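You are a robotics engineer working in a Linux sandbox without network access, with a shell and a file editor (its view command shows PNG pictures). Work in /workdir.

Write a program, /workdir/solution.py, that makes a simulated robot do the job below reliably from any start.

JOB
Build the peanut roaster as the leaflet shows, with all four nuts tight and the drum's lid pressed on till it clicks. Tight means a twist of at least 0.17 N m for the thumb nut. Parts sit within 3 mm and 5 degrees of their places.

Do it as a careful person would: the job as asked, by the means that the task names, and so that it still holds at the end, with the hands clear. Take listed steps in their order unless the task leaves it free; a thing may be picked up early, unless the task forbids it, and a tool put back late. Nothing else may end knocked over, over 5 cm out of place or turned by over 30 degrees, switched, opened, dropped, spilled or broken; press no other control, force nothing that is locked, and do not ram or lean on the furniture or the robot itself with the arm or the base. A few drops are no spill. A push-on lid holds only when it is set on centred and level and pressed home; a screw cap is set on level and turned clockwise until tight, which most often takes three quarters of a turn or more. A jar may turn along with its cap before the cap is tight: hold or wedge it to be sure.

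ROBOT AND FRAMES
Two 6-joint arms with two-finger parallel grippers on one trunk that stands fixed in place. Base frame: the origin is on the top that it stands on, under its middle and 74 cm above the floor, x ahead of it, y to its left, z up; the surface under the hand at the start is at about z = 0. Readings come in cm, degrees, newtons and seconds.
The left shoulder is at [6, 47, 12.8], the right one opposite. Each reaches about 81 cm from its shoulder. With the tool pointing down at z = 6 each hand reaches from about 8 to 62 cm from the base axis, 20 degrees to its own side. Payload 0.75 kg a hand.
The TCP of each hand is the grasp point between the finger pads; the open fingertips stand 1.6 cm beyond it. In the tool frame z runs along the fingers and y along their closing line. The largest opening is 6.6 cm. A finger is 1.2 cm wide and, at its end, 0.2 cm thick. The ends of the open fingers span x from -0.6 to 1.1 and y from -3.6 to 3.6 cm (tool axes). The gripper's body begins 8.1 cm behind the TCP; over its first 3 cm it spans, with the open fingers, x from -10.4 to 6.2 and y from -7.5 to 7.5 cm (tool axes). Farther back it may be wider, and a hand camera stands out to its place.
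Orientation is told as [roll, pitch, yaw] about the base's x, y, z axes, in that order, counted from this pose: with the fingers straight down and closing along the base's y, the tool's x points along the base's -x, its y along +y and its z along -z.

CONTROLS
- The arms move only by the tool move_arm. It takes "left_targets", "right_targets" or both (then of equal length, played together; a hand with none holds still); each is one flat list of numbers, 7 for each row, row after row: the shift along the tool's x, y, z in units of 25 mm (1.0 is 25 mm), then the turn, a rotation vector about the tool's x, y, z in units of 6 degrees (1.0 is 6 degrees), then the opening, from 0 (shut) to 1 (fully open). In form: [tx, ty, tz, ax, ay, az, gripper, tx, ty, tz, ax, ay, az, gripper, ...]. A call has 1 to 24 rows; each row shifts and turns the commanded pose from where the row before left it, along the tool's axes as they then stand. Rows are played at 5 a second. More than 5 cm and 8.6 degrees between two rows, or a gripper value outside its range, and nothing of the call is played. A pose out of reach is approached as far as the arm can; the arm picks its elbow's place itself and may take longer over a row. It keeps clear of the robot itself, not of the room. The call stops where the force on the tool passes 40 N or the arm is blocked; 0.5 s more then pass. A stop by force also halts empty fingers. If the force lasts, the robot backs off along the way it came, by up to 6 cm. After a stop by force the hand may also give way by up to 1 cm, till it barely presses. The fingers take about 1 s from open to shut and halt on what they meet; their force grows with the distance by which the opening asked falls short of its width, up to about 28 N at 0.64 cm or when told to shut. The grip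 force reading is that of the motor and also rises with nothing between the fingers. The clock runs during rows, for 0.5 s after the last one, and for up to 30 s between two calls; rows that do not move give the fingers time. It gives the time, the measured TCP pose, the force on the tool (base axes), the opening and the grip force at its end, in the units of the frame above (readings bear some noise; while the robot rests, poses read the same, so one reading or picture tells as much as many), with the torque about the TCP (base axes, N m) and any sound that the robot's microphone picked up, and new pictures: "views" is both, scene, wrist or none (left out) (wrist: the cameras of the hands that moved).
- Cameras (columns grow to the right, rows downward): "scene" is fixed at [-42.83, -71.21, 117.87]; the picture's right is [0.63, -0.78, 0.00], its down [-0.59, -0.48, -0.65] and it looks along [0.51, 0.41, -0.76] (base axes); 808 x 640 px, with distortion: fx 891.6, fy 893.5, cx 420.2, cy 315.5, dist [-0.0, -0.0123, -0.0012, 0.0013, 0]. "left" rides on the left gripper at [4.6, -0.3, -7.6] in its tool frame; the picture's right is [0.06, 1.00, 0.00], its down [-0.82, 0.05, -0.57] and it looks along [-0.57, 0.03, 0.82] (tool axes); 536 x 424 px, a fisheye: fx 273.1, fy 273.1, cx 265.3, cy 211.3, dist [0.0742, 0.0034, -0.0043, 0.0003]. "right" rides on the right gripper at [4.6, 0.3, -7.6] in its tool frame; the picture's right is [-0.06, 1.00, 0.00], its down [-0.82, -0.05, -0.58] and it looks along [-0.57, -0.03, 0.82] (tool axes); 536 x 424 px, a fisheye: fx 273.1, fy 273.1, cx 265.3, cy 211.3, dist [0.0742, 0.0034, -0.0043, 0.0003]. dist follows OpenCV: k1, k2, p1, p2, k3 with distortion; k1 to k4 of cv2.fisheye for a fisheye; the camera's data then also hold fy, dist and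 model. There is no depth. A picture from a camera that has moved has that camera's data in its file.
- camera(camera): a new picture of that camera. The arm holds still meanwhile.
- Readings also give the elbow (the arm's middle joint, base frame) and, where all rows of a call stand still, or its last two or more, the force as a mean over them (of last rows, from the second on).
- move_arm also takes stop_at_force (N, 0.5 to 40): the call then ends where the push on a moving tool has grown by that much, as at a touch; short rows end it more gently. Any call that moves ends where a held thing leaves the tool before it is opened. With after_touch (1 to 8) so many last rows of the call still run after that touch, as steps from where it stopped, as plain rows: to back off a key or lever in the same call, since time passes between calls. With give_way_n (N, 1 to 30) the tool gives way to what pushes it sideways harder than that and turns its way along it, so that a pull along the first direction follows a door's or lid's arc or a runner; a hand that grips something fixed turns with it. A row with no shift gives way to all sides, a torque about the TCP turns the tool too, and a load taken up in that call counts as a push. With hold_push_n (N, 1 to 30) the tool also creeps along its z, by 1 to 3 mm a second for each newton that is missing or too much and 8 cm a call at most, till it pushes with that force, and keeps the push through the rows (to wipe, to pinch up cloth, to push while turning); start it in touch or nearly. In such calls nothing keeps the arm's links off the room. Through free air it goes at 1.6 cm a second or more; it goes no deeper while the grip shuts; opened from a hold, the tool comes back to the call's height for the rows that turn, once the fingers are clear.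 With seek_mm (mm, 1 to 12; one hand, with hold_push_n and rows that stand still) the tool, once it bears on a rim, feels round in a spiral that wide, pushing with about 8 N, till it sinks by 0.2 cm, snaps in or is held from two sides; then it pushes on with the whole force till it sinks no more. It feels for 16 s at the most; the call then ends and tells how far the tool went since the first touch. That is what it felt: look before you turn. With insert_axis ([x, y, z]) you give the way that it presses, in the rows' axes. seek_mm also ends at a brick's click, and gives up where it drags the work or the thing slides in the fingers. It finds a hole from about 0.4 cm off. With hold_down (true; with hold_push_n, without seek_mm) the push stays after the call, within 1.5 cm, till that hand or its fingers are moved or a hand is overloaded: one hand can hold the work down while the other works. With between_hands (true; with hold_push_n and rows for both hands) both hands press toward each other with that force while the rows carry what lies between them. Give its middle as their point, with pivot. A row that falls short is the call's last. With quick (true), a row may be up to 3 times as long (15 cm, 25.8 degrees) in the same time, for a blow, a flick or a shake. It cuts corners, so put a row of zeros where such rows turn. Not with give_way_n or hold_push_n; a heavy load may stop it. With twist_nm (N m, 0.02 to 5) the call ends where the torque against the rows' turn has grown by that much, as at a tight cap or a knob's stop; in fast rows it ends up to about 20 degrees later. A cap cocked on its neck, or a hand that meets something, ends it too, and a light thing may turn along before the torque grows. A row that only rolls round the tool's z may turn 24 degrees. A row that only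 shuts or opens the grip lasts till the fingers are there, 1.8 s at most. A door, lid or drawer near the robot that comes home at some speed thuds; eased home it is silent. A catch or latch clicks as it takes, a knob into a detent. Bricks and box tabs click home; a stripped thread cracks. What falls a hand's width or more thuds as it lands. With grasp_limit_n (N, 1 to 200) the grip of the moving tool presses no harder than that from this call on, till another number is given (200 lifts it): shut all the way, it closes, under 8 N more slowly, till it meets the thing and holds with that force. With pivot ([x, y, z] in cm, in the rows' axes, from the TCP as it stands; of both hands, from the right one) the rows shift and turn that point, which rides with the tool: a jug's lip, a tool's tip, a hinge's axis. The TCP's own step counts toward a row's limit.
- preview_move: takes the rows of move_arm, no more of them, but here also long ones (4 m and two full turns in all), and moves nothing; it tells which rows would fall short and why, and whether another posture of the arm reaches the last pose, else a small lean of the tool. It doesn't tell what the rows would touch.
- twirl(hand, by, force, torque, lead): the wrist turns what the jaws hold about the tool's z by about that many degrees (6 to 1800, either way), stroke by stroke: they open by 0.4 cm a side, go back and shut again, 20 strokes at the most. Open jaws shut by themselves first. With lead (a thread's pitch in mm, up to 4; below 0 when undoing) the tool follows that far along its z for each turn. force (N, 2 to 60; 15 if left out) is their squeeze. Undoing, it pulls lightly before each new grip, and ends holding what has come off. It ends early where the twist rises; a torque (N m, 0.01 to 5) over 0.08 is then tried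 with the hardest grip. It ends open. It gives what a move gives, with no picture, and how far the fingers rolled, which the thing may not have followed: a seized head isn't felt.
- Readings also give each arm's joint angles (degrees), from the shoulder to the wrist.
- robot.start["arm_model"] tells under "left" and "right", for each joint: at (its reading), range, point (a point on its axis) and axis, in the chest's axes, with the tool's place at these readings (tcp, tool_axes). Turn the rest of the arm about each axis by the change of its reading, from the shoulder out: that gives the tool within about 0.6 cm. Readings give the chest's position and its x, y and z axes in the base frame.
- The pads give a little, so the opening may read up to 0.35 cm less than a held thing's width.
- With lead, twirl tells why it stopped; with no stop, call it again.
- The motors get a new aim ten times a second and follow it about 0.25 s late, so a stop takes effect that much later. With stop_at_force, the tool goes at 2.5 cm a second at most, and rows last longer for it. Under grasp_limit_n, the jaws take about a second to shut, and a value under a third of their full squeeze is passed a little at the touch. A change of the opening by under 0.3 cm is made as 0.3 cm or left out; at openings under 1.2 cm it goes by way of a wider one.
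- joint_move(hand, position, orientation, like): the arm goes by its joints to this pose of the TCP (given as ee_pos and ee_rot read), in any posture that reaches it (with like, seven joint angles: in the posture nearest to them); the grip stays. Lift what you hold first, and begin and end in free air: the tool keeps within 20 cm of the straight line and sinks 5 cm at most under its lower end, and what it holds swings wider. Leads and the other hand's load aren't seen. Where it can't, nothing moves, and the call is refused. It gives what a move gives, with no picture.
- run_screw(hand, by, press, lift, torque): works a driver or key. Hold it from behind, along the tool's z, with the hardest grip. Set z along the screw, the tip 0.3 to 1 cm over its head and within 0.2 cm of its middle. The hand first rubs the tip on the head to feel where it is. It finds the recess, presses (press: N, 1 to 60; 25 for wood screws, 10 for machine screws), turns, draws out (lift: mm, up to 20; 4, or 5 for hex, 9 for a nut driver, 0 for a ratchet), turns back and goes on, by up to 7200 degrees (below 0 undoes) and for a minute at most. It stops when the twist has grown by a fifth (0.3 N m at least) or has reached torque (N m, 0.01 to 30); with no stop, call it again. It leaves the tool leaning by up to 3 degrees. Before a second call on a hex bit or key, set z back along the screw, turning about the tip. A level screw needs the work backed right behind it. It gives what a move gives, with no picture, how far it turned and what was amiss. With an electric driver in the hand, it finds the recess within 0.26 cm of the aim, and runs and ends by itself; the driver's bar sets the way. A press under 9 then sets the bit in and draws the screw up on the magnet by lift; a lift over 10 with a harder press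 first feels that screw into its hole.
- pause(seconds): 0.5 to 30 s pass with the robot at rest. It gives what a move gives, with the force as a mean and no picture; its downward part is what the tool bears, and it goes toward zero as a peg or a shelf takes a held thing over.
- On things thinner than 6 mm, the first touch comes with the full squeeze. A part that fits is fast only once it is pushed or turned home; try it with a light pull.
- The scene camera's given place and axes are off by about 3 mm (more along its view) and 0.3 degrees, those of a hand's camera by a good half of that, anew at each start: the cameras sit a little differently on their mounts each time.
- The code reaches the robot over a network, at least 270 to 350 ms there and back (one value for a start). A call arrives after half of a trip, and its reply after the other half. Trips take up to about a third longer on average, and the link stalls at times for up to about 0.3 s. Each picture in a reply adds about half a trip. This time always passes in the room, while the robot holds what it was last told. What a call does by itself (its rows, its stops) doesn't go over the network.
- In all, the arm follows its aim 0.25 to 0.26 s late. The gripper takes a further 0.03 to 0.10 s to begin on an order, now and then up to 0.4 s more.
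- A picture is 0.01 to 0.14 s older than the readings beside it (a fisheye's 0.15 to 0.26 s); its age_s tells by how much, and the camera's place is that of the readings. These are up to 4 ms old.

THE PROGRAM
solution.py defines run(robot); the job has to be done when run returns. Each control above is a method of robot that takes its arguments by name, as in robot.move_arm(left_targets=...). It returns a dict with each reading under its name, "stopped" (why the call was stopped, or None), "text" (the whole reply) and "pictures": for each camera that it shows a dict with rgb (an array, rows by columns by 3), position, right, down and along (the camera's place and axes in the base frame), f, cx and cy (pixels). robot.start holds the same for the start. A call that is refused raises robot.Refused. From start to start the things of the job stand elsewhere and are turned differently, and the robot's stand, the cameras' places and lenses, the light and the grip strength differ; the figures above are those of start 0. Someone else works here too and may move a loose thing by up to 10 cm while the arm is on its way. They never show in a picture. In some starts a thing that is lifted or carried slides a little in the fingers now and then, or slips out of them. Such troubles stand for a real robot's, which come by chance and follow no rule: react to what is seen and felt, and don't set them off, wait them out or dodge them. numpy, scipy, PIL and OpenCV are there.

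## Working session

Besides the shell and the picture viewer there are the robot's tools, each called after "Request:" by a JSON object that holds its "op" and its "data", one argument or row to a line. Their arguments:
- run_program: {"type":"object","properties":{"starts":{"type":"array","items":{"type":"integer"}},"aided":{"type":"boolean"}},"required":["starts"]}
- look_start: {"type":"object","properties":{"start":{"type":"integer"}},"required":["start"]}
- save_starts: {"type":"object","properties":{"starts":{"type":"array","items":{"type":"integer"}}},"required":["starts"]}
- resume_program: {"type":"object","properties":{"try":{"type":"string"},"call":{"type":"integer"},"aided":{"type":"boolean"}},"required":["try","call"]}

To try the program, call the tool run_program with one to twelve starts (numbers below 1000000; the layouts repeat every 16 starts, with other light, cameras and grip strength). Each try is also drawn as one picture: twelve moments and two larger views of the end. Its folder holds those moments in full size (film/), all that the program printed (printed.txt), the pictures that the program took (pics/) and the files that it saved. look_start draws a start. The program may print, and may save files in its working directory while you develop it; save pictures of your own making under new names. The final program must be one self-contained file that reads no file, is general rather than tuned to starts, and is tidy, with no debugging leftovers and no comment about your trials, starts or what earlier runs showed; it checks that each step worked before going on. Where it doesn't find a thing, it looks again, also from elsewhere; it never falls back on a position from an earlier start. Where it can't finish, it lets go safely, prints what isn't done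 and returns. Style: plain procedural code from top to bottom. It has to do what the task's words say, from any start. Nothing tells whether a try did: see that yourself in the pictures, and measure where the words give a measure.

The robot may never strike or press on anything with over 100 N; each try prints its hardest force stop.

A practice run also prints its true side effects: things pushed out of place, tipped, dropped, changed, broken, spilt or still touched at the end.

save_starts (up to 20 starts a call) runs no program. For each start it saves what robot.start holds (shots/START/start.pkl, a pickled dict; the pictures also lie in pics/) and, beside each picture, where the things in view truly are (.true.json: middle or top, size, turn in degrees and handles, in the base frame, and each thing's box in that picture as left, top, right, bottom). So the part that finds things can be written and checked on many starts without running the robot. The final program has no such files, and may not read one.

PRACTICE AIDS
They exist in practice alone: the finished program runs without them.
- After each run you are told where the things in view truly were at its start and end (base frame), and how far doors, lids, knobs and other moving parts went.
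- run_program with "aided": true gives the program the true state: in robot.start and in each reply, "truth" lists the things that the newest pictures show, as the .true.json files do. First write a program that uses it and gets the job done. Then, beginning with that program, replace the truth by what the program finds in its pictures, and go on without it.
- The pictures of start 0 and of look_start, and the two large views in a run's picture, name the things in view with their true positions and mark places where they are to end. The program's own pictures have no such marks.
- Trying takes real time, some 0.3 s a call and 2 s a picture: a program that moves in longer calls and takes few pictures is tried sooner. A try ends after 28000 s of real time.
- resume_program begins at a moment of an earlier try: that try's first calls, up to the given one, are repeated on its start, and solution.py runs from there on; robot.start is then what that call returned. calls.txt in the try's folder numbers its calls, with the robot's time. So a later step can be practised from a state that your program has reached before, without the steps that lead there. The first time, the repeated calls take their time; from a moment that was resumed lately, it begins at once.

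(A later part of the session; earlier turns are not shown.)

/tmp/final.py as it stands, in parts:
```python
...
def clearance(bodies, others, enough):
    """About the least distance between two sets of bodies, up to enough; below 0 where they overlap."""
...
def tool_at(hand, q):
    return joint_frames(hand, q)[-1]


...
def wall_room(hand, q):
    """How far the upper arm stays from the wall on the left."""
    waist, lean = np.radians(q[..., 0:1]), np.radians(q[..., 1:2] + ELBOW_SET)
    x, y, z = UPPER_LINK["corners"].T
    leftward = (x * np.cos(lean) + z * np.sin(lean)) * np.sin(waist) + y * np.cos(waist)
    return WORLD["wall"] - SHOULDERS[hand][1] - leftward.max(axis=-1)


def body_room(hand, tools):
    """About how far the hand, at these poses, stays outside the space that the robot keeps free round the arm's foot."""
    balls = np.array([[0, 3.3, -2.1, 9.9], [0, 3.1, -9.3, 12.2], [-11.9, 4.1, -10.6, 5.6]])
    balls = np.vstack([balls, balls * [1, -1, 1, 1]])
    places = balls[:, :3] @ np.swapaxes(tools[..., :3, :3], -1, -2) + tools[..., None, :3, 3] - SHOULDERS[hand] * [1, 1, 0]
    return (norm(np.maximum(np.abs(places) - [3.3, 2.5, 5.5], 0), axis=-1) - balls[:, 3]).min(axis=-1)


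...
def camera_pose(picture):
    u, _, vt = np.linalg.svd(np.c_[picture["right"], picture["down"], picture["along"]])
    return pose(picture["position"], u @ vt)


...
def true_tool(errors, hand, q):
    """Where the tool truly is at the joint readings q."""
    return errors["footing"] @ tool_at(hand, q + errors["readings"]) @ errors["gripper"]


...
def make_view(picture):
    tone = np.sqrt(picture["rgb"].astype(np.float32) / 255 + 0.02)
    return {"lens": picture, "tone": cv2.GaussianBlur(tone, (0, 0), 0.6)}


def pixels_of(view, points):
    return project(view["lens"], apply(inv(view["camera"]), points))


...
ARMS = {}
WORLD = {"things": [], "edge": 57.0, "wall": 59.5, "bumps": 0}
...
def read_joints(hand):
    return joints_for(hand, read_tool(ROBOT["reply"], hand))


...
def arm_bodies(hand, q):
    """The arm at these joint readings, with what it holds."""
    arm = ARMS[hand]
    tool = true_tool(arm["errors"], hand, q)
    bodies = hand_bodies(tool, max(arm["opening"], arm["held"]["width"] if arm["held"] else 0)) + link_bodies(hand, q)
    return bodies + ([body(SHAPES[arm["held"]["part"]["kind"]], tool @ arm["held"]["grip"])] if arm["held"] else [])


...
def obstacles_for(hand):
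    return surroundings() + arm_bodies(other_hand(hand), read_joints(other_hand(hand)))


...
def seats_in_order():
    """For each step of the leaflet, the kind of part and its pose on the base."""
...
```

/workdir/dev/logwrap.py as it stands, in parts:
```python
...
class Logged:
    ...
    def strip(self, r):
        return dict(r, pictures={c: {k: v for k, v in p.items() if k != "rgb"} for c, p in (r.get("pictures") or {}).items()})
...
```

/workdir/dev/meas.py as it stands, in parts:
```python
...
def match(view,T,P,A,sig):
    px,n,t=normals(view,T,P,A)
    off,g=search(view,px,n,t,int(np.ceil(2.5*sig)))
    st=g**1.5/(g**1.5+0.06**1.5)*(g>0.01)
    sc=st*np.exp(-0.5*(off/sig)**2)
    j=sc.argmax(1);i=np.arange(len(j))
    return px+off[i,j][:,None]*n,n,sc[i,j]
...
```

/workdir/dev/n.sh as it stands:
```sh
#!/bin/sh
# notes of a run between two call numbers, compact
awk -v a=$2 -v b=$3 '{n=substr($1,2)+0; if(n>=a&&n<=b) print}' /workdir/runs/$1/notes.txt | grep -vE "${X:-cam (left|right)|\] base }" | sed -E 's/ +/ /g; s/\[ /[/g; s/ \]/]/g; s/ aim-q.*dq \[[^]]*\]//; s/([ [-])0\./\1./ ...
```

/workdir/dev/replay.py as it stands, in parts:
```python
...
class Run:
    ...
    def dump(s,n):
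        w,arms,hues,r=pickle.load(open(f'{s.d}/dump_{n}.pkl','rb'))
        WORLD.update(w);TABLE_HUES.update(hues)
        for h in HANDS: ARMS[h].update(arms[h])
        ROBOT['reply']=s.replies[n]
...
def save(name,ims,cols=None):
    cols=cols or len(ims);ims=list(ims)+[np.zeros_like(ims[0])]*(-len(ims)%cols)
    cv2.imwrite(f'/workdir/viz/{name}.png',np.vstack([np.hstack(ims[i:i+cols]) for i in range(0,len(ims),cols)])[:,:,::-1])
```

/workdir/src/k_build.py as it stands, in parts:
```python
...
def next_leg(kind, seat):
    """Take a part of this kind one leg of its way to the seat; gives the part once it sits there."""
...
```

```bash
cd /workdir; grep -H "no free way" runs/02[3-5]*/notes.txt | sed -E 's/ +/ /g' | awk '{print $1,$2,$(NF-1)}' | uniq -c; X="cam |\] base |  off|\] q " W=200 dev/n.sh 025_start30 545 575 | uniq | head -30;  X="cam |\] base |  off|\] q " W=200 dev/n.sh 025_start19 1035 1062 | uniq| head -30
```

```text
      1 runs/024_start7/notes.txt:[1065 1836s] left
      1 runs/024_start7/notes.txt:[1067 1851s] left
      1 runs/024_start7/notes.txt:[1069 1866s] left
      1 runs/024_start7/notes.txt:[1071 1880s] left
      6 runs/025_start19/notes.txt:[1050 1834s] left
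     29 runs/025_start28/notes.txt:[349 698s] left
      4 runs/025_start30/notes.txt:[564 1005s] right
[545 962s] look nut merit .81 .48 moved [.01 .02 .01 -.13 .5 .01]
[548 966s] look nut merit .82 .48 moved [-.02 .03 .02 -.14 .11 .]
[548 966s] reach nut [-.01 -.05 -.26 .14 -.22 -.4] [.6, .2, 2.6]
[551 970s] look nut merit .82 .48 moved [.01 -.02 -. .14 -.31 -.]
[551 970s] reach nut [.05 .05 -. -.44 .52 .25] [.2, -.4, 1.7]
[552 972s] shut nut 2.27 28.60
[557 984s] held nut .63 268 grip change [-.26 .04 .29 .02 -9.21 .] [.43]
[557 984s] TROUBLE the nut has slid in the fingers
[560 992s] held nut .62 277 grip change [-.01 .03 -.03 -. -1.04 .] [.43]
[563 999s] PICK nut right [11.5 -2. .] .40 final w 2.40
[564 1005s] TROUBLE no free way for the right arm
[564 1005s] PICK nut right [11.5 -2. .] 3.90 final w 2.40
[564 1005s] TROUBLE no free way for the right arm
[564 1005s] PICK nut right [11.5 -2. .] 7.40 final w 2.40
[564 1005s] TROUBLE no free way for the right arm
[564 1005s] PICK nut right [11.5 -2. .] 10.90 final w 2.40
[564 1005s] TROUBLE no free way for the right arm
[564 1005s] PICK nut left [20.94 47.83 .03] 9.49 stopover w 2.40
[566 1030s] look nut merit .89 .56 moved [-. -.01 .03 .03 -.06 -.01]
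[569 1034s] look nut merit .98 .64 moved [.02 .03 .05 .03 .07 -.]
[569 1034s] reach nut [-.19 -.03 -.19 -. -.63 .35] [.6, -.6, 2.2]
[570 1036s] shut nut 2.27 28.10
[574 1046s] held nut .64 256 grip change [. .01 .07 .03 -.21 .02] [.4]
[1037 1804s] FOUND bearing .82 [28.4 19.84 .95] tilt .92 true [.3 -.3 -.] tilt 0
[1037 1804s] PICK bearing left [28.4 19.84 .95] 8.61 stopover w 2.20
[1039 1812s] look bearing merit .82 .46 moved [.05 -.01 -.08 .18 .68 1.61]
[1042 1816s] look bearing merit .85 .48 moved [.03 .03 .07 .11 -.09 .]
[1042 1816s] reach bearing [.05 -.06 -.01 .21 .08 -.18] [.2, .0, 1.7]
[1043 1818s] shut bearing 2.14 27.90
[1047 1826s] held bearing .57 1029 grip change [.08 -.01 .06 -.16 .82 -.48] []
[1050 1834s] PICK bearing right [14.5 -.5 .] .37 final w 2.20
[1050 1834s] TROUBLE no free way for the left arm
[1050 1834s] PICK bearing right [14.5 -.5 .] 3.37 final w 2.20
[1050 1834s] TROUBLE no free way for the left arm
[1050 1834s] PICK bearing right [14.5 -.5 .] 5.87 final w 2.20
[1050 1834s] TROUBLE no free way for the left arm
[1050 1834s] PICK bearing right [14.5 -.5 .] 8.87 final w 2.20
[1050 1834s] TROUBLE no free way for the left arm
[1050 1834s] PICK bearing right [14.5 -.5 .] 11.21 final w 2.20
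[1050 1834s] TROUBLE no free way for the left arm
[1050 1834s] PICK bearing left [20.42 32.46 .55] 8.09 stopover w 2.20
[1050 1834s] TROUBLE no free way for the left arm
[1050 1834s] PICK bearing left [20.42 32.46 .55] 10.24 stopover w 3.20
[1052 1866s] look bearing merit .79 .50 moved [.13 -.02 -.07 -1.63 -4.33 -1.13]
[1055 1870s] look bearing merit .85 .49 moved [.02 -.17 .06 -2.2 -1. -2.54]
[1055 1870s] reach bearing [.12 .16 -.09 1.69 2.15 -.86] [-1.5, -.4, 17.1]
[1056 1873s] shut bearing 3.13 28.40
[1060 1879s] held bearing .56 879 grip change [-.02 .03 .06 .33 -.57 -.46] []
```

```bash
cd /workdir; cat > /tmp/a2.py <<'E'
exec(open('/workdir/dev/replay.py').read())
import time
def show(hand,q,tag):
    obs=obstacles_for(hand)
    print(tag,q,true_tool(ARMS[hand]['errors'],hand,q)[:3,3],'wall',wall_room(hand,q),'foot',body_room(hand,tool_at(hand,q)))
    for i,b in enumerate(arm_bodies(hand,q)):
        l=[(j,round(float(clearance([b],[o],3)),2)) for j,o in enumerate(obs) if clearance([b],[o],3)<3]
        if l: print('  ',i,l,len(obs))
_route=route
def route(hand,goal):
    t=time.time()
    try: r=_route(hand,goal);print('OK',hand,len(r),time.time()-t);raise SystemError
    except Trouble:
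        print('FAIL',time.time()-t);show(hand,read_joints(hand),'start');show(hand,goal,'goal');raise
for name,n,kind,idx in (('025_start30',564,'nut',11),('025_start19',1050,'bearing',15),('024_start7',1065,'bearing',15)):
    R=Run(name);R.dump(n);print('==',name,WORLD['wall'],WORLD['bumps'])
    seat=seats_in_order()[idx][1]
    for t in WORLD['things']: t['misses']=[]
    try: next_leg(kind,seat)
    except Exception as e: print(repr(e))
E
python /tmp/a2.py 2>&1 | cut -c1-200
```

```text
== 025_start30 65.0 0
PICK nut right [11.5 -2.   0. ] 0.89 final w 2.40
FAIL 7.189955234527588
start [48.33 32.23 56.76  2.9  92.36 44.85] [39.07 -7.96 15.45] wall 90.69607223415977 foot 35.960689845332205
   1 [(17, 2.74)] 34
goal [80.98 22.22 86.37  3.6  73.13 49.84] [11.76 -1.85  8.55] wall 91.2674300286261 foot 29.36000995631704
   1 [(2, 0.77)] 34
   2 [(2, 0.98)] 34
Trouble('no free way for the right arm')
== 025_start19 59.0 1
PICK bearing right [14.5 -0.5  0. ] 0.37 final w 2.20
FAIL 6.576834440231323
start [-79.91  29.44  78.21   0.6   74.17  11.33] [14.04 -0.9   7.34] wall 11.882318586154188 foot 33.95602408842433
   0 [(2, 1.82)] 34
   1 [(19, 3.0)] 34
   2 [(2, 0.63)] 34
goal [-10. -15. 105.  -0.  90.  -0.] [33.95 41.69 23.51] wall 6.585130274662114 foot 21.57506184480826
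Trouble('no free way for the left arm')
== 024_start7 65.5 0
OK left 1 0.0368955135345459
SystemError()
```

View /workdir/start0/pics/000_scene.png

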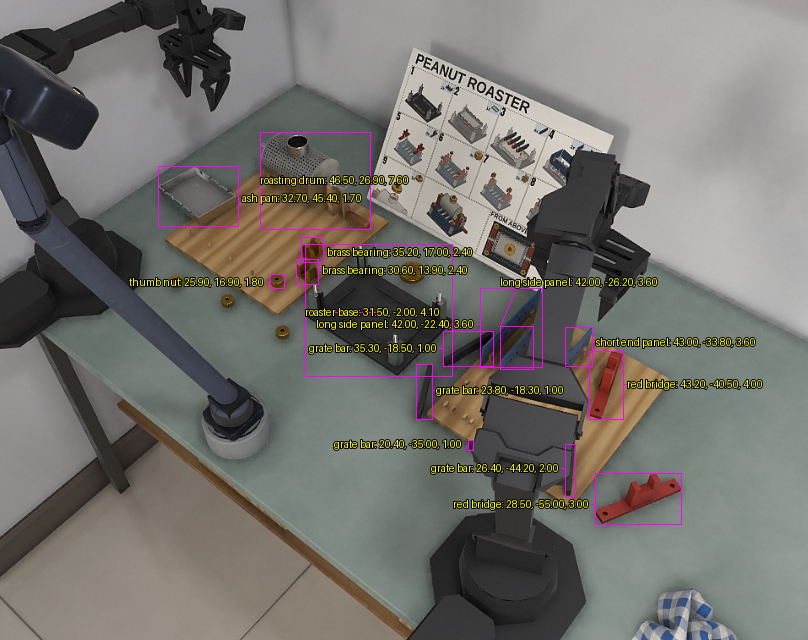

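```bash
cd /workdir; cat > /tmp/a3.py <<'E'
exec(open('/workdir/dev/replay.py').read())
ims=[]
for s in (0,5,12):
    st=pickle.load(open(f'/workdir/shots/{s}/start.pkl','rb'));p=st['pictures']['scene']
    v=dict(make_view(p),camera=camera_pose(p));C=v['camera']
    if s==0:
      for px in ((236,440),(234,415),(232,400),(130,305),(30,215),(5,130),(50,95),(95,130),(100,110)):
        d=C[:3,:3]@np.array([(px[0]-p['cx'])/p['f'],(px[1]-p['cy'])/p['f'],1]);t=-C[1,3]/d[1];print(px,C[:3,3]+t*d,'cm/px',t/p['f'])
    im=p['rgb'].copy()
    def ring(c,r):
        pts=np.array([[c[0]+r*np.cos(a),c[1]+r*np.sin(a),c[2]] for a in np.linspace(0,6.3,30)])
        cv2.polylines(im,[pixels_of(v,pts).astype(np.int32)],True,(255,255,0),1)
    ring((0,0,0),4.6);ring((0,0,7),4.6);ring((-1,0,12),3.5)
    ims.append(im[0:500,0:340])
save('pole',ims)
E
python /tmp/a3.py; grep -n "def lathe" -A12 src/a_geom.py; grep -n "def make_shape" -A32 src/a_geom.py; grep -n "def clearance" -B12 -A25 src/a_geom.py
```

```text
(236, 440) [-1.04  0.   -2.12] cm/px 0.15850811265430156
(234, 415) [-0.18  0.    3.88] cm/px 0.15390005057013367
(232, 400) [0.19 0.   7.46] cm/px 0.1510617879021917
(130, 305) [-9.76  0.   37.95] cm/px 0.11948076186071105
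(30, 215) [-16.29   0.    57.24] cm/px 0.09936388490649756
(5, 130) [-15.18   0.    67.  ] cm/px 0.09169916264363615
(50, 95) [-9.91  0.   67.91] cm/px 0.09392175661107195
(95, 130) [-6.74  0.   61.95] cm/px 0.10079226357467803
(100, 110) [-5.53  0.   63.7 ] cm/px 0.09999632408698114
79:def lathe(profile, axis=2, centre=(0, 0), sides=32):
80-    """A round solid from (radius, place along the axis) pairs."""
81-    return np.vstack([circle(radius, at, axis, centre, sides) for radius, at in profile])
82-
83-
84-def extrude(outline, lo, hi, axis):
85-    flat = np.array(outline, float)
86-    return np.vstack([np.insert(flat, axis, at, axis=1) for at in (lo, hi)])
87-
88-
89-def rounded_slab(x, y, height, radius):
90-    """A slab of half sizes x and y whose level edges are rounded."""
91-    layers = []
116:def make_shape(solids, marks=(), spacing=0.25):
117-    """marks are closed outlines drawn on a face, such as the rims of holes: (points, normal)."""
118-    planes, firsts, edges, offset = [], [], [], 0
119-    for points in solids:
120-        hull = ConvexHull(points)
121-        firsts.append(sum(map(len, planes)))
122-        planes.append(np.unique(np.round(hull.equations, 5) + 0.0, axis=0))
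123-        for face, others in enumerate(hull.neighbors):
124-            for other in others[others > face]:
125-                one, two = hull.equations[face, :3], hull.equations[other, :3]
126-                if one @ two < 0.9995:
127-                    a, b = np.intersect1d(hull.simplices[face], hull.simplices[other])
128-                    edges.append((a + offset, b + offset, one, two, one @ two > 0.955))
129-        offset += len(points)
130-    for points, normal in marks:
131-        count = len(points)
132-        edges += [(offset + i, offset + (i + 1) % count, normal, normal, False) for i in range(count)]
133-        offset += count
134-    corners = np.vstack(list(solids) + [points for points, _ in marks])
135-    rows = []
136-    for a, b, one, two, smooth in edges:
137-        length = norm(corners[b] - corners[a])
138-        count = max(1, int(round(length / spacing)))
139-        rows += [(a, b, (i + 0.5) / count, *one, *two, smooth, length / count) for i in range(count)]
140-    rows = np.array(rows, float)
141-    a, b = corners[rows[:, 0].astype(int)], corners[rows[:, 1].astype(int)]
142-    points, one, two = a + rows[:, 2:3] * (b - a), rows[:, 3:6], rows[:, 6:9]
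143-    shape = dict(extent_of(np.vstack(solids)), planes=np.vstack(planes), firsts=np.array(firsts),
144-                 splits=np.cumsum([len(solid) for solid in solids])[:-1])
145-    out, flush = np.zeros(len(points), bool), np.zeros(len(points), bool)
146-    for face, other in ((one, two), (two, one)):
147-        onward = unit(other - face * np.sum(face * other, axis=1, keepdims=True))
148-        bare = depth_outside(shape, points - 0.02 * onward + 0.005 * face) > 0
186-    enter = np.where(start > 0, np.where(end > 0, np.float32(2), cross), np.float32(0))
187-    leave = np.where((end > 0) & (start <= 0), cross, np.float32(1))
188-    firsts = shape["firsts"]
189-    return (np.maximum.reduceat(enter, firsts, axis=1) < np.minimum.reduceat(leave, firsts, axis=1)).any(axis=1)
190-
191-
192-def body(shape, frame):
193-    """A shape at a pose, with the box round it."""
194-    corners = apply(frame, shape["bounds"])
195-    return shape, frame, corners.min(axis=0), corners.max(axis=0)
196-
197-
198:def clearance(bodies, others, enough):
199-    """About the least distance between two sets of bodies, up to enough; below 0 where they overlap."""
200-    least, lows, highs = enough, np.array([two[2] for two in others]), np.array([two[3] for two in others])
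201-    for one in bodies:
202-        for number in np.nonzero(np.all((one[2] < highs + enough) & (lows < one[3] + enough), axis=1))[0]:
203-            for probe, solid in ((one, others[number]), (others[number], one)):
204-                points = apply(inv(solid[1]) @ probe[1], probe[0]["skin"])
205-                points = points[np.all((points > solid[0]["bounds"][0] - least) & (points < solid[0]["bounds"][-1] + least), axis=1)]
206-                if len(points):
207-                    least = min(least, depth_outside(solid[0], points).min())
208-            if least < 0:
209-                return least
210-    return least
211-
212-
213-def project(lens, points):
214-    """Pixels of points given in the camera's frame."""
215-    x, y, z = points[..., 0], points[..., 1], points[..., 2]
216-    k = lens["dist"]
217-    if lens["model"] == "fisheye":
218-        radius = np.maximum(np.hypot(x, y), 1e-9)
219-        theta = np.arctan2(radius, z)
220-        t2 = np.minimum(theta * theta, 2.0)
221-        scale = theta * (1 + t2 * (k[0] + t2 * (k[1] + t2 * (k[2] + t2 * k[3])))) / radius
222-        u, v = x * scale, y * scale
223-    else:
```

View /workdir/viz/pole.png

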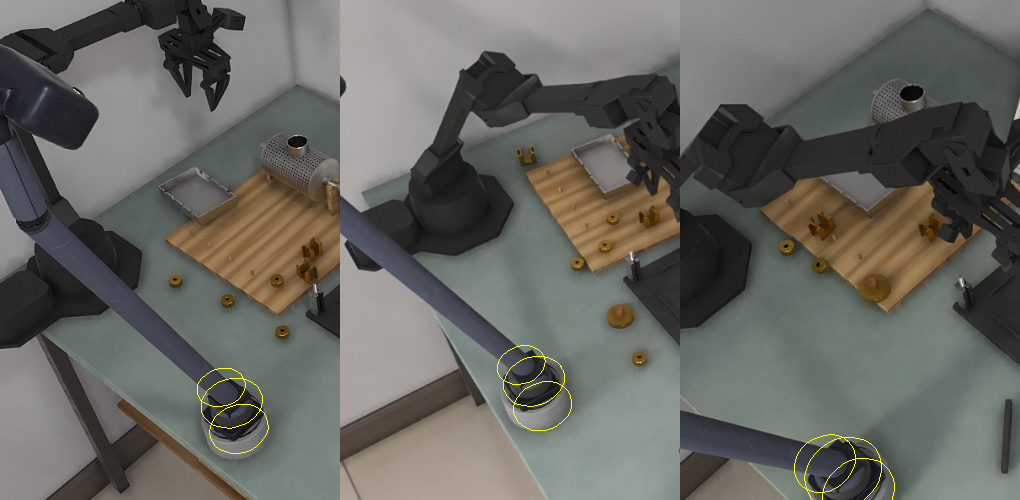

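```bash
cd /workdir; cat > dev/elb.py <<'E'
import glob,re,sys,collections
import numpy as np
rows=[]
for f in sorted(sum([glob.glob(f'/workdir/runs/{p}*/notes.txt') for p in sys.argv[1:]],[])):
    cur=None
    for l in open(f):
        m=re.match(r'\[(\d+) \d+s\] (.*)',l)
        if not m: continue
        n,t=int(m[1]),m[2]
        if t.startswith('q ['):
            q=[float(x) for x in t[3:].strip().strip(']').split()]
            if cur is None: cur={'run':f.split('/')[-2],'n':n}
            cur['q']=q
        elif cur and t.startswith('held'): cur['kind']=t.split()[1]
        elif cur and (t.startswith('TROUBLE') or t.startswith('RESULT') or t.startswith('LID')):
            cur['res']='ok' if not t.startswith('TROUBLE') else 'slid' if 'slid' in t or 'slipped' in t or 'moved' in t else 'bad'
            rows.append(cur);cur=None
for kind in ('pan','bar','long','short','bridge','nut','bearing','drum','lid'):
    out=[]
    for lo,hi in ((0,30),(30,36),(36,42),(42,50),(50,60),(60,200)):
        r=[x['res'] for x in rows if x.get('kind')==kind and lo<=x['q'][2]<hi]
        out.append(f"{lo}-{hi}: {r.count('ok')}/{r.count('bad')}")
    print(kind,' | '.join(out))
for kind in('long','short'):
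    d=collections.defaultdict(list)
    for x in rows:
        if x.get('kind')==kind and x['q'][2]<48: d[int(x['run'].split('start')[1])%16].append(f"{x['q'][2]:.0f}{'L' if x['q'][0]<0 else ''}{'' if x['res']=='ok' else '!' if x['res']=='bad' else 's'}")
    print(kind,{k:' '.join(v) for k,v in sorted(d.items())})
E
python dev/elb.py 021 022 023 024 025
```

```text
pan 0-30: 0/0 | 30-36: 0/0 | 36-42: 0/0 | 42-50: 0/0 | 50-60: 0/0 | 60-200: 24/1
bar 0-30: 0/0 | 30-36: 0/0 | 36-42: 1/0 | 42-50: 12/0 | 50-60: 15/2 | 60-200: 68/18
long 0-30: 0/5 | 30-36: 1/2 | 36-42: 0/2 | 42-50: 5/7 | 50-60: 10/7 | 60-200: 29/11
short 0-30: 5/18 | 30-36: 3/1 | 36-42: 1/1 | 42-50: 1/0 | 50-60: 0/0 | 60-200: 33/0
bridge 0-30: 0/0 | 30-36: 0/0 | 36-42: 2/0 | 42-50: 9/0 | 50-60: 5/0 | 60-200: 26/0
nut 0-30: 0/0 | 30-36: 0/0 | 36-42: 1/0 | 42-50: 2/0 | 50-60: 7/0 | 60-200: 78/0
bearing 0-30: 0/0 | 30-36: 2/2 | 36-42: 4/0 | 42-50: 10/2 | 50-60: 0/0 | 60-200: 25/0
drum 0-30: 0/0 | 30-36: 0/0 | 36-42: 0/0 | 42-50: 2/0 | 50-60: 10/0 | 60-200: 6/1
lid 0-30: 0/0 | 30-36: 0/0 | 36-42: 0/0 | 42-50: 1/0 | 50-60: 2/4 | 60-200: 15/2
long {1: '44s', 5: '47! 29! 44! 30! 21! 45! 32! 16! 17! 44', 6: '47', 8: '35', 9: '47! 40! 43', 13: '39! 25! 44'}
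short {0: '44', 1: '29', 3: '34', 9: '23! 24 22', 11: '20 40! 38', 12: '33! 12! 11! 15! 19! 15! 15! 31', 13: '21 20! 17! 11! 11! 11! 14! 13! 19! 16! 22! 19!', 15: '34'}
```

```bash
cd /workdir; cat > dev/att.py <<'E'
import glob,re,sys
kind=sys.argv[1];want=sys.argv[2]
def nums(t): return [float(x) for x in re.findall(r'-?\d+\.?\d*(?:e-?\d+)?',t)]
for f in sorted(sum([glob.glob(f'/workdir/runs/{p}*/notes.txt') for p in sys.argv[3:]],[])):
    cur=None
    for l in open(f):
        m=re.match(r'\[(\d+) \d+s\] +(.*)',l)
        if not m: continue
        n,t=int(m[1]),m[2]
        if t.startswith('q ['):
            if cur is None: cur={'run':f.split('/')[-2].replace('_start','/'),'n':n,'s':[]}
            cur['q']=nums(t)
        elif not cur: continue
        elif t.startswith('held'):
            cur['kind']=t.split()[1]
            if cur['s']: cur['s'].append('g%.0f'%nums(t.split('change')[1])[4])
        elif t.startswith('near'): v=nums(t);cur['s'].append('N(%.2f %.2f %.2f)'%tuple(v[:3]))
        elif t.startswith('slide'):
            v=nums(t.split('->')[1]);cur['s'].append(('T' if 'None' in t.split('->')[0] else 'S')+'(%.2f %.2f %.2f %.0fN)'%(*v[:3],v[8]))
        elif t.startswith('off') and cur['s']: v=nums(t);cur['s'].append('o(%.2f %.2f)'%tuple(v[:2]))
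        elif t.startswith('ENDS'): cur['s'].append('E(%.2f %.2f)'%tuple(nums(t)))
        elif t.startswith('eased'): cur['s'].append('ease')
        elif t.startswith('home'): cur['s'].append('H%.1f'%nums(t)[2])
        elif t.startswith('TROUBLE') or t.startswith('RESULT') or t.startswith('LID'):
            res='ok' if not t.startswith('TROUBLE') else 'slid' if 'slid' in t or 'slipped' in t or 'moved' in t else 'bad'
            if cur.get('kind')==kind and res==want and cur['s']: print(cur['run'],cur['n'],'e%.0f'%cur['q'][2],re.sub(r'([ (-])0\.',r'\1.',' '.join(cur['s']))[:int(__import__('os').environ.get('W',260))])
            cur=None
E
python dev/att.py long bad 022 023 024 025_start1[69] 025_start2 025_start3
```

```text
022/11 188 e59 N(-.10 .30 5.97) T(-.17 .32 5.13 5N) S(-.22 .32 5.08 3N) S(-.24 .26 5.07 14N) S(-.24 .22 5.07 14N) S(-.22 .22 5.06 13N) S(-.22 .23 5.07 13N) S(-.21 .21 5.04 10N) S(-.22 .20 5.04 13N) S(-.19 .21 5.04 10N) S(-.17 .21 5.04 13N) S(-.14 .15 5.02 17N) S(-.13 .15 5.0
022/13 180 e52 N(-.05 .39 6.00) T(-.08 .54 5.19 4N) S(.17 .05 5.19 2N) S(.07 -.18 4.96 2N) g-0 o(.12 -.14) E(4.95 4.95) H4.2 H4.2
022/13 195 e39 N(.00 .50 5.41) T(.05 .62 4.84 2N) g-0 o(.16 .58) E(5.17 5.20) S(.39 .26 5.06 8N) S(.36 .27 5.04 12N) S(.32 .29 5.05 10N) g-2 o(.46 .32) E(5.23 4.97) S(.41 .42 5.10 12N) S(.30 .52 5.09 7N) S(.24 .50 5.08 9N) g-3 o(.44 .57) E(5.32 5.01) S(.34 .62 5.16 9N) S(.32
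022/13 229 e25 N(.12 .66 5.37) T(.04 .69 5.24 15N) S(.70 .19 4.00 3N) g-5 o(.95 .18) E(5.18 3.16)
022/5 190 e47 N(-.01 .51 6.12) T(-.02 .52 5.42 5N) T(.02 .46 5.42 11N) T(.02 .43 5.43 10N) T(.02 .43 5.43 13N) T(.02 .43 5.42 16N) S(.10 .37 5.42 13N) S(-.17 .09 4.00 2N) g-7 o(.35 .13) E(5.26 3.58)
022/5 206 e29 N(-.06 .53 5.45) T(.01 .43 5.37 15N) T(.02 .42 5.37 10N) T(.01 .42 5.37 13N) T(.01 .41 5.37 16N) T(.02 .40 5.37 15N) S(.02 .45 5.36 14N) S(-.01 .37 5.31 20N) S(-.31 -.00 3.83 9N) g-8 o(.08 .02) E(5.04 3.59)
022/5 247 e44 N(-.02 .63 5.86) T(-.01 .58 5.47 7N) T(-.01 .58 5.47 7N) T(.02 .56 5.47 10N) T(.13 .50 5.47 10N) T(.22 .69 4.16 2N) g-7 o(.58 .65) E(5.27 3.41)
022/5 262 e30 N(.02 .55 5.48) T(.04 .50 5.38 14N) T(.04 .50 5.38 13N) T(.08 .46 5.38 15N) T(.08 .46 5.38 17N) T(.10 .43 5.38 19N) S(.07 .51 5.35 19N) S(.05 .41 5.30 17N) S(-.02 .18 4.96 9N) g-7 o(.16 .01) E(5.05 3.60)
022/5 318 e45 N(-.02 .63 5.51) T(.05 .79 5.19 3N) S(.31 .72 4.76 4N) g4 o(.01 .76) E(3.87 5.27)
022/5 329 e53 N(.07 .57 5.70) T(.12 .51 5.25 7N) S(.19 .44 5.23 8N) S(.21 .24 4.65 0N) g-3 o(.43 .24) E(5.19 4.55) S(.38 .32 4.79 1N) S(.28 .50 4.54 2N) S(.22 .59 4.43 3N) g-5 o(.49 .60) E(5.28 4.06) S(.44 .68 4.53 5N) S(.35 .65 4.31 5N) S(.30 .63 4.24 5N) g-3 o(.53 .68) E(
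022/5 351 e32 N(-.06 .47 5.37) T(-.04 .43 5.27 8N) S(.06 .37 5.27 10N) S(-.08 .06 4.39 3N) g-6 o(.25 .13) E(5.30 3.78)
022/6 183 e59 N(-.06 .36 6.05) T(-.07 .43 5.24 6N) S(-.02 .31 5.21 9N) S(-.00 -.09 4.75 1N) g-2 o(.06 -.08) E(4.94 4.74) H3.8 H3.9
022/9 211 e61 N(-.15 .27 5.77) T(-.19 .36 5.20 4N) S(.19 .15 5.18 5N) S(.13 -.22 5.01 7N) g-0 o(.12 -.24) E(4.99 4.99) H4.1 H4.1
022/9 226 e47 N(-.03 .67 5.27) T(-.03 .81 4.97 -2N) g0 o(-.08 .80) E(4.88 5.07) S(.48 .73 4.30 -0N) S(.45 .47 4.27 1N) S(.40 .49 4.27 -0N) g1 o(.42 .60) E(3.92 4.72) H3.0 H3.0
022/9 249 e49 N(.05 .56 5.40) T(.06 .50 5.16 4N) S(.32 .22 4.80 2N) g-3 o(.49 .19) E(5.20 4.25) S(.42 .19 4.64 3N) S(.37 .32 4.63 5N) S(.30 .55 4.60 1N) g-2 o(.48 .59) E(5.15 4.22) S(.37 .87 4.36 2N) S(.35 .63 4.05 4N) S(.33 .62 4.03 -1N) g-1 o(.49 .57) E(4.21 3.73) H2.9 H2
022/9 271 e40 N(.04 .43 5.63) T(.05 .42 5.19 5N) S(.05 .41 5.20 10N) S(.13 .24 5.20 15N) S(-.03 -.03 4.50 5N) g-7 o(.30 -.00) E(5.15 3.77)
022/9 316 e79 N(-.09 .39 5.68) T(-.14 .42 5.19 7N) S(.06 .25 5.19 8N) S(.01 -.08 4.76 4N) g-1 o(.08 -.03) E(4.82 4.70) H4.2 H4.1
024/5 145 e48 N(.00 .44 6.10) T(.01 .51 5.47 5N) T(.01 .51 5.47 9N) S(.25 .24 5.38 5N) S(.28 .21 5.25 5N) g-0 o(.21 .23) E(5.11 5.11) S(.20 .25 5.08 3N) S(.05 .16 4.51 1N) S(.04 .17 4.50 -0N) g-4 o(.38 .18) E(5.16 4.33) S(.32 .34 4.70 2N) S(.20 .32 4.40 4N) S(.09 .60 4.34 1
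024/5 169 e17 N(.40 .37 5.45) T(.41 .32 4.65 2N) g-4 o(.68 .47) E(5.33 4.40)
024/8 171 e53 N(.10 .31 5.98) T(.03 .39 5.13 4N) S(.07 .32 5.14 8N) S(.22 .06 4.79 2N) g-3 o(.37 .14) E(5.24 4.62) S(.27 .30 4.65 2N) S(.18 .33 4.57 0N) S(.11 .54 4.58 -1N) g-4 o(.45 .55) E(5.50 4.39)
025/19 216 e69 N(-.14 .70 5.58) T(-.27 .84 4.61 1N) g3 o(-.47 .88) E(4.02 5.24)
```

```bash
cd /workdir; W=150 python dev/att.py long ok 024 025
```

```text
024/11 143 e58 N(-.20 .35 5.99) T(-.22 .42 5.10 3N) S(-.22 .40 5.11 6N) S(-.24 .28 5.11 12N) S(-.23 .23 5.11 15N) S(.22 -.09 4.45 -1N) g1 o(-.06 -.06) E(4.21 4.59) H
024/11 173 e79 N(-.05 .21 5.77) T(-.09 .33 5.20 7N) S(-.08 .27 5.20 6N) S(-.01 -.06 4.71 4N) g-3 o(.18 -.07) E(5.03 4.52) S(.06 .01 4.66 -0N) S(.02 .03 4.64 1N) S(.0
024/15 182 e62 N(.06 .49 5.71) T(.03 .65 5.17 2N) S(-.08 -.12 4.72 -2N) g-0 o(-.03 -.08) E(4.72 4.84) S(-.03 -.05 4.39 0N) S(-.04 -.06 4.09 -0N) S(-.05 -.06 3.99 -1N
024/15 214 e77 N(.06 .59 6.00) T(-.06 .67 5.19 7N) S(.10 .00 4.96 1N) g-0 o(.07 -.03) E(5.00 5.03) S(-.07 .04 4.62 0N) S(.05 -.01 4.43 1N) S(-.07 -.00 4.35 -1N) g-0 
024/2 196 e57 N(.02 .19 6.22) T(-.14 .41 5.20 5N) S(.01 .27 5.19 4N) S(.01 -.09 4.66 1N) g0 o(.08 -.04) E(4.56 4.90) S(.02 .08 4.44 1N) S(.08 -.01 4.11 4N) S(.01 .0
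024/2 229 e69 N(.07 .41 5.93) T(.04 .48 5.26 5N) S(.12 .32 5.25 4N) S(.08 -.11 4.99 4N) g-1 o(.14 -.09) E(5.08 4.95) S(.03 .02 4.76 1N) S(.03 -.04 4.57 2N) S(.02 .0
024/5 225 e44 N(-.01 .52 5.83) T(-.01 .63 5.29 5N) S(.08 .45 5.27 9N) S(-.10 -.05 4.82 0N) g-2 o(.07 -.03) E(4.93 4.76) S(-.03 .14 4.48 -1N) S(.01 -.03 4.37 1N) S(-
024/5 262 e64 N(-.13 .28 6.09) T(-.17 .25 4.96 2N) g1 o(-.20 .21) E(4.68 5.29) S(-.04 .07 4.55 -0N) S(.10 -.02 4.39 3N) S(.09 -.02 4.26 2N) g2 o(-.04 -.01) E(3.71 4
024/7 153 e58 N(-.00 .44 6.03) T(-.00 .47 5.32 6N) S(.12 .27 5.34 4N) S(.02 -.12 5.12 -0N) g-0 o(.07 -.08) E(5.04 5.12) S(-.06 .05 4.76 0N) S(-.01 -.00 4.64 -0N) S(
024/7 188 e71 N(-.06 .33 5.70) T(.08 .26 5.19 4N) S(-.14 .15 4.94 2N) g-0 o(-.18 .14) E(4.87 5.15) S(.02 .06 4.74 -0N) S(.06 -.04 4.56 1N) S(.07 -.03 4.54 -0N) g1 o
024/8 190 e35 N(-.01 .62 5.56) T(.02 .63 5.16 2N) S(.27 .32 5.12 2N) S(.24 .11 5.01 3N) S(.19 -.04 4.81 0N) g-3 o(.34 .08) E(5.24 4.69) S(-.23 -.16 4.62 -0N) S(-.23
024/8 231 e68 N(-.05 .39 5.50) T(.02 .39 5.27 10N) S(.06 .32 5.25 10N) S(.20 .23 5.27 8N) S(-.07 -.14 4.72 7N) g-3 o(.05 -.09) E(4.97 4.42) S(-.11 -.00 4.06 1N) S(-
024/9 188 e61 N(.02 .67 6.01) T(.17 .63 5.16 7N) S(.15 .60 5.16 3N) S(-.04 -.04 4.99 2N) S(.08 .01 4.87 2N) g1 o(.12 .03) E(4.94 4.85) S(-.01 .08 4.12 -0N) S(-.00 .
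024/9 257 e81 N(.11 .36 5.69) T(.21 .45 5.11 12N) S(.09 -.10 4.43 6N) g-2 o(.00 .00) E(4.57 4.89) S(.09 .05 4.26 3N) S(.15 -.00 3.89 0N) S(.14 .07 3.80 -0N) g-3 o(.
025/16 179 e66 N(-.07 .45 5.89) T(-.08 .40 5.20 6N) S(-.05 .32 5.22 12N) S(-.03 -.05 4.44 1N) g-0 o(.00 -.04) E(4.35 4.52) H2.9 H1.4 H0.1
025/16 207 e69 N(-.10 .33 5.79) T(-.15 .40 5.26 9N) S(-.15 .31 5.27 7N) S(-.05 -.14 4.82 2N) g-3 o(.21 -.09) E(5.18 4.48) S(.02 .07 4.69 -2N) S(-.08 .06 4.78 -0N) S(
025/17 601 e66 N(.03 .46 5.82) T(-.03 .47 5.11 10N) S(.03 .37 5.12 13N) S(.02 .05 4.40 2N) g5 o(.24 .05) E(5.24 4.22) S(-.08 .09 4.43 4N) S(-.05 -.13 4.07 3N) S(-.08
025/17 645 e72 N(-.05 .41 5.78) T(.02 .50 5.17 7N) S(.08 .39 5.16 11N) S(-.02 .06 4.68 3N) g-5 o(.23 .13) E(5.19 4.24) S(-.07 .07 4.38 -0N) S(-.07 .01 4.15 2N) S(-.0
025/19 188 e68 N(.03 .42 5.68) T(-.05 .48 5.16 8N) S(-.05 .43 5.16 10N) S(-.04 -.12 4.53 -1N) g-0 o(-.00 -.15) E(4.42 4.66) H3.0 H1.3 H-.1
025/19 226 e72 N(-.04 .30 5.80) T(-.23 .37 5.14 7N) S(-.02 .29 5.14 8N) S(-.05 .06 4.56 5N) g-6 o(.31 .09) E(5.37 4.10) ease S(-.01 .08 4.94 -1N) S(-.02 -.04 4.72 0N
025/22 196 e59 N(.03 .34 6.05) T(.03 .49 5.35 6N) T(.03 .49 5.35 8N) S(.16 .25 5.26 3N) S(-.03 .00 4.86 2N) g1 o(-.06 -.04) E(4.46 5.05) S(.04 -.05 4.42 -0N) S(.04 -
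025/22 233 e69 N(-.12 .40 5.61) T(-.10 .43 5.25 6N) S(-.02 .20 4.86 3N) g3 o(-.20 .17) E(4.24 5.25) S(.00 .11 4.52 3N) S(.02 -.03 4.13 3N) S(.02 .02 4.16 0N) g1 o(-.
025/26 213 e57 N(.06 .43 6.04) T(-.06 .46 5.05 5N) S(.04 .25 5.04 8N) S(.07 .14 5.03 8N) S(-.20 -.19 4.04 6N) g-6 o(.00 -.25) E(4.99 3.88) ease S(-.00 -.06 5.16 -1N)
025/26 250 e69 N(.05 .47 5.73) T(-.07 .55 5.16 7N) S(.11 .03 5.06 0N) S(-.04 -.14 4.50 -0N) g-0 o(-.07 -.01) E(4.45 4.68) H2.9 H1.4 H0.0
025/28 174 e63 N(.02 .40 5.88) T(.00 .41 5.32 6N) T(.00 .40 5.32 8N) S(.11 .19 5.17 3N) S(-.14 .00 4.65 1N) g-1 o(-.10 -.10) E(4.57 4.63) H3.1 H1.7 H0.3 H0.1
025/28 204 e75 N(.13 .29 5.65) T(.07 .33 5.22 5N) S(.06 .32 5.21 6N) S(-.04 -.05 4.53 0N) g-0 o(-.08 -.03) E(4.39 4.69) H2.9 H1.3 H0.0
025/29 186 e51 N(-.01 .37 6.11) T(-.08 .45 5.27 1N) S(.07 -.13 5.08 -0N) g-0 o(.12 -.10) E(5.06 5.05) S(-.03 .02 4.75 0N) S(-.03 -.02 4.41 0N) S(-.03 -.03 4.41 0N) g
025/29 219 e76 N(-.11 .27 5.72) T(-.03 .33 5.24 5N) S(-.05 -.03 4.67 0N) g-0 o(-.10 .02) E(4.52 4.73) H3.0 H1.5 H0.0
025/30 189 e59 N(-.21 .25 5.91) T(-.23 .39 5.28 6N) S(-.03 .09 4.85 2N) g-1 o(.09 .07) E(4.93 4.78) S(.01 .11 4.34 1N) S(-.01 .10 4.16 2N) S(-.03 .13 4.10 -0N) g1 o(
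025/30 222 e68 N(-.21 .35 5.82) T(-.17 .32 5.15 4N) S(-.14 .32 5.15 6N) S(-.05 -.05 4.45 0N) g-1 o(.01 -.03) E(4.52 4.53) H3.0 H1.7 H0.4 H0.0
```

```bash
cd /workdir; for f in runs/02[45]*/notes.txt; do echo "$(echo $f | cut -d/ -f2): $(grep -E "PICK (long|short)|could not take|^\[[0-9]+ [0-9]+s\] q " $f | sed -E 's/ +/ /g; s/\[ /[/g' | awk '/PICK/{printf " | %s %s %s %s", $4,substr($5,1,1),$(NF-3),substr($(NF-2),1,1); k=1; next} /could not/{printf " FAILHO"} /\] q /{if(k==1) printf " e%.0f",$6; k=0}')"; done | cut -c1-260; cat dev/plan.py
```

```text
024_start11:  | long r 1.20 f e58 | long r 0.74 f e79 | short r 4.28 f e40 | short r 0.33 f e81
024_start14: 
024_start15:  | long r 1.37 f e62 | long r 0.73 f e77 | short r 5.18 f e34 | short r 0.36 f e76
024_start2:  | long r 1.53 f e57 | long r 0.74 f e69 | short r 9.23 h e74 | short r 0.44 f e71
024_start5:  | long r 2.01 f e48 FAILHO | long r 0.91 f e64 | short r 9.20 h e79 | short r 0.57 f e64
024_start7:  | long r 1.58 f e58 | long r 0.78 f e71 | short r 9.20 h e84 | short r 0.45 f e70
024_start8:  | long r 1.68 f e53 | long r 0.79 f e68 | short r 9.14 h e73 | short r 0.46 f e69
024_start9:  | long r 1.03 f | long r 1.06 f e61 | long r 0.66 f | long r 7.71 h e77 | short r 11.23 f e22 | short r 0.36 f e79
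025_start16:  | long r 0.89 f e66 | long r 0.57 f e69 | short r 3.35 f e44 | short r 0.29 f e85
025_start17:  | long r 1.42 f e61 | long r 0.75 f e72 | short r 9.46 f e29 | short r 0.43 f e70
025_start19:  | long r 0.95 f e68 | long r 0.58 f e69 | short r 3.07 f e34 | short r 0.28 f e86
025_start22:  | long r 1.46 f e59 | long r 0.73 f e69 | short r 9.32 h e71 | short r 0.45 f e70
025_start26:  | long r 1.51 f e57 | long r 0.83 f e69 | short r 9.31 h e92 | short r 0.45 f e70
025_start28:  | long r 1.33 f e63 | long r 0.70 f e75 | short r 8.76 f e33 | short r 8.79 f e31 | short l 9.70 h | short l 18.50 h
025_start29:  | long r 1.32 f e51 | long r 0.68 f e76 | short r 7.72 f e20 | short r 7.49 f e19 | short l 10.36 h e73
025_start30:  | long r 1.37 f e59 | long r 0.83 f e68 | short r 9.36 h e91 | short r 0.43 f e72
exec(open('/workdir/dev/load.py').read())
t0=time.time()
for f in('f_survey','g_find','h_plan'): exec(open(f'/workdir/src/{f}.py').read())
_s=open('/workdir/src/k_build.py').read();exec(_s[_s.index('def plan_clearing'):_s.index('def clear_round_base')])
def base(): return WORLD['things'][0]
def desc(p,frame):
    if p['cost']==np.inf: return 'NONE'
    h=p['hand'];t=frame@p['grasp']['frame'];s='%s c%.1f w%.1f o%.1f lean%.0f'%(h[0],p['cost'],p['grasp']['width'],p['opening'] or 0,angle_between(t[:3,2],-UP))
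    if 'meeting' in p: return s+' HANDOVER z%.0f'%p['meeting'][2,3]
    t=p['target']@p['grasp']['frame'];return s+'>%.0f'%angle_between(t[:3,2],-UP)+('' if p['final'] else ' STOP')+(' tilt%.0f'%angle_between(p['target'][:3,2],UP) if p['target'][2,2]<.99 else '')
def chain(part,T,p=None,legs=5):
    s='';kind=part['kind']
    for leg in range(legs):
        p=plan_for(part,T) if leg or p is None else p;s+=desc(p,part['pose'])+'; '
        for h in HANDS: ARMS[h]['held']=None
        if p['cost']==np.inf or p.get('final'): break
        if 'meeting' in p: part['pose']=p['meeting'];ARMS[other_hand(p['hand'])]['held']=dict(p['taken'],part=part,grip=inv(p['taken']['frame']),failures=0)
        else:
            up,rests=STOPOVERS[kind];t=p['target']
            part['pose']=resting(kind,spin(z=heading(t[:3,0])),apply(t,SHAPES[kind]['middle']),0) if t[2,2]>rests[up-1][2,2]-.01 else t
    for h in HANDS: ARMS[h]['held']=None
    return s,bool(p.get('final'))
def setup(st):
    for t in world(st): pass
    B,V=calibrated(st);W=world(st);WORLD["things"]=W;[t.update(pose=squared(t["kind"],t["pose"])) for t in W];WORLD['wall']=60 if st in(0,3,11) else 65;W[0]['seat']=np.eye(4);return B
if __name__=='__main__' and 'LIB' not in globals():
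  print('load',time.time()-t0,{k:len(v) for k,v in GRASPS.items()})
  for st in map(int,sys.argv[1:]):
    B=setup(st);out=[]
    for part in known_but():
        if part['kind'] in('nut','bearing','lid') and norm(middle_of(part)-B[:3,3])<24:
            t0=time.time();p=plan_clearing(part)
            if p:
                out.append('CLEAR<%d %s %s %s %.0fs'%(angle_between(part['pose'][:3,2],UP),part['kind'],np.round(apply(inv(B),middle_of(part)),0),desc(p,part['pose']),time.time()-t0))
                up,rests=STOPOVERS[part['kind']];t=p['target']
                part['pose']=resting(part['kind'],spin(z=heading(t[:3,0])),apply(t,SHAPES[part['kind']]['middle']),0) if t[2,2]>rests[up-1][2,2]-.01 else t
    for kind,seat in seats_in_order():
        T=targets_for(kind,B@seat);t0=time.time()
        part,p=easiest(loose_parts(kind),T);part=part or loose_parts(kind)[0];s=kind+'%s: '%('' if part['pose'][2,2]>.99 else '<%d'%angle_between(part['pose'][:3,2],UP))+chain(part,T,p)[0]
        part['pose']=T[0];part['seat']=seat
        if time.time()-t0>10: s+='%.0fs'%(time.time()-t0)
        out.append(s)
    print(st,'\n  '.join(out) if os.environ.get('V') else ' | '.join(o for o in out if 'NONE' in o or o[-1]=='s' or o.count(';')>2 or 'HAND' in o or 'tilt' in o or '<' in o),flush=True)
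```

```bash
cd /workdir; X="cam |\] base |  off|\] q |slide|look" W=150 dev/n.sh 025_start30 1225 1460 | uniq | cut -c1-150 | head -120
```

```text
[1245 2183s] TROUBLE the lid did not go in
[1249 2185s] held lid .53 844 grip change [.05 .02 -.07 .63 -.47 -.22] []
[1250 2189s] near [-.14 -.06 1.93 -.41 -.46 -.61] [-.05 -.13 -.48 -.14 -.18 -.18]
[1264 2216s] TROUBLE the lid did not go in
[1268 2219s] held lid .52 858 grip change [-.06 .04 -.08 .63 -4.74 -.18] []
[1271 2222s] held lid .55 857 grip change [.05 . .15 .04 -.37 -.01] []
[1272 2226s] near [-.08 -.08 1.52 -.37 -. -.19] [-.04 -.57 -.26 -.07 -.35 -.02]
[1288 2254s] TROUBLE the lid did not go in
[1294 2262s] held lid .52 853 grip change [.03 -.01 -.13 .34 -.23 -.06] []
[1295 2266s] near [.01 . 1.9 -.41 -.36 -.07] [.07 -.75 .31 -.09 -.5 .12]
[1307 2286s] press .50 [.14 .07 .18 -.57 -.63 .07] [3.7, -5.1, 6.0] [3]
[1308 2288s] press .90 [.18 .01 .14 -.99 -1.37 .34] [-1.5, 2.3, 8.8] [3]
[1309 2290s] press 1.30 [.25 .02 .08 -.8 -1.59 .41] [1.1, .1, 14.6] heard: snap [3]
[1311 2296s] roll -1 -.92 [2] [-4.2, 4.9, -5.4]
[1312 2297s] roll -1 -.36 [1] [-1.7, 4.1, -5.2]
[1313 2298s] roll -1 .37 [0] [-3.4, 4.6, -4.4]
[1314 2300s] roll -1 1.65 [1] [-3.4, 6.1, -4.0]
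[1319 2306s] LID .46 [.05 .01 . -.15 -.02 .08] 4.32 4.47 [4]
[1324 2318s] LID .44 [.11 -.01 .04 -.02 -1.23 -.01] 4.40 4.34 [4]
[1329 2327s] LID .46 [.09 .01 .03 -.02 -1.14 -.03] 4.19 4.26 [4]
[1334 2336s] LID .46 [.09 -.01 .04 -.08 -.72 .05] 4.41 4.29 [4]
[1335 2340s] CHECKPOINT ('done', 'lid')
```

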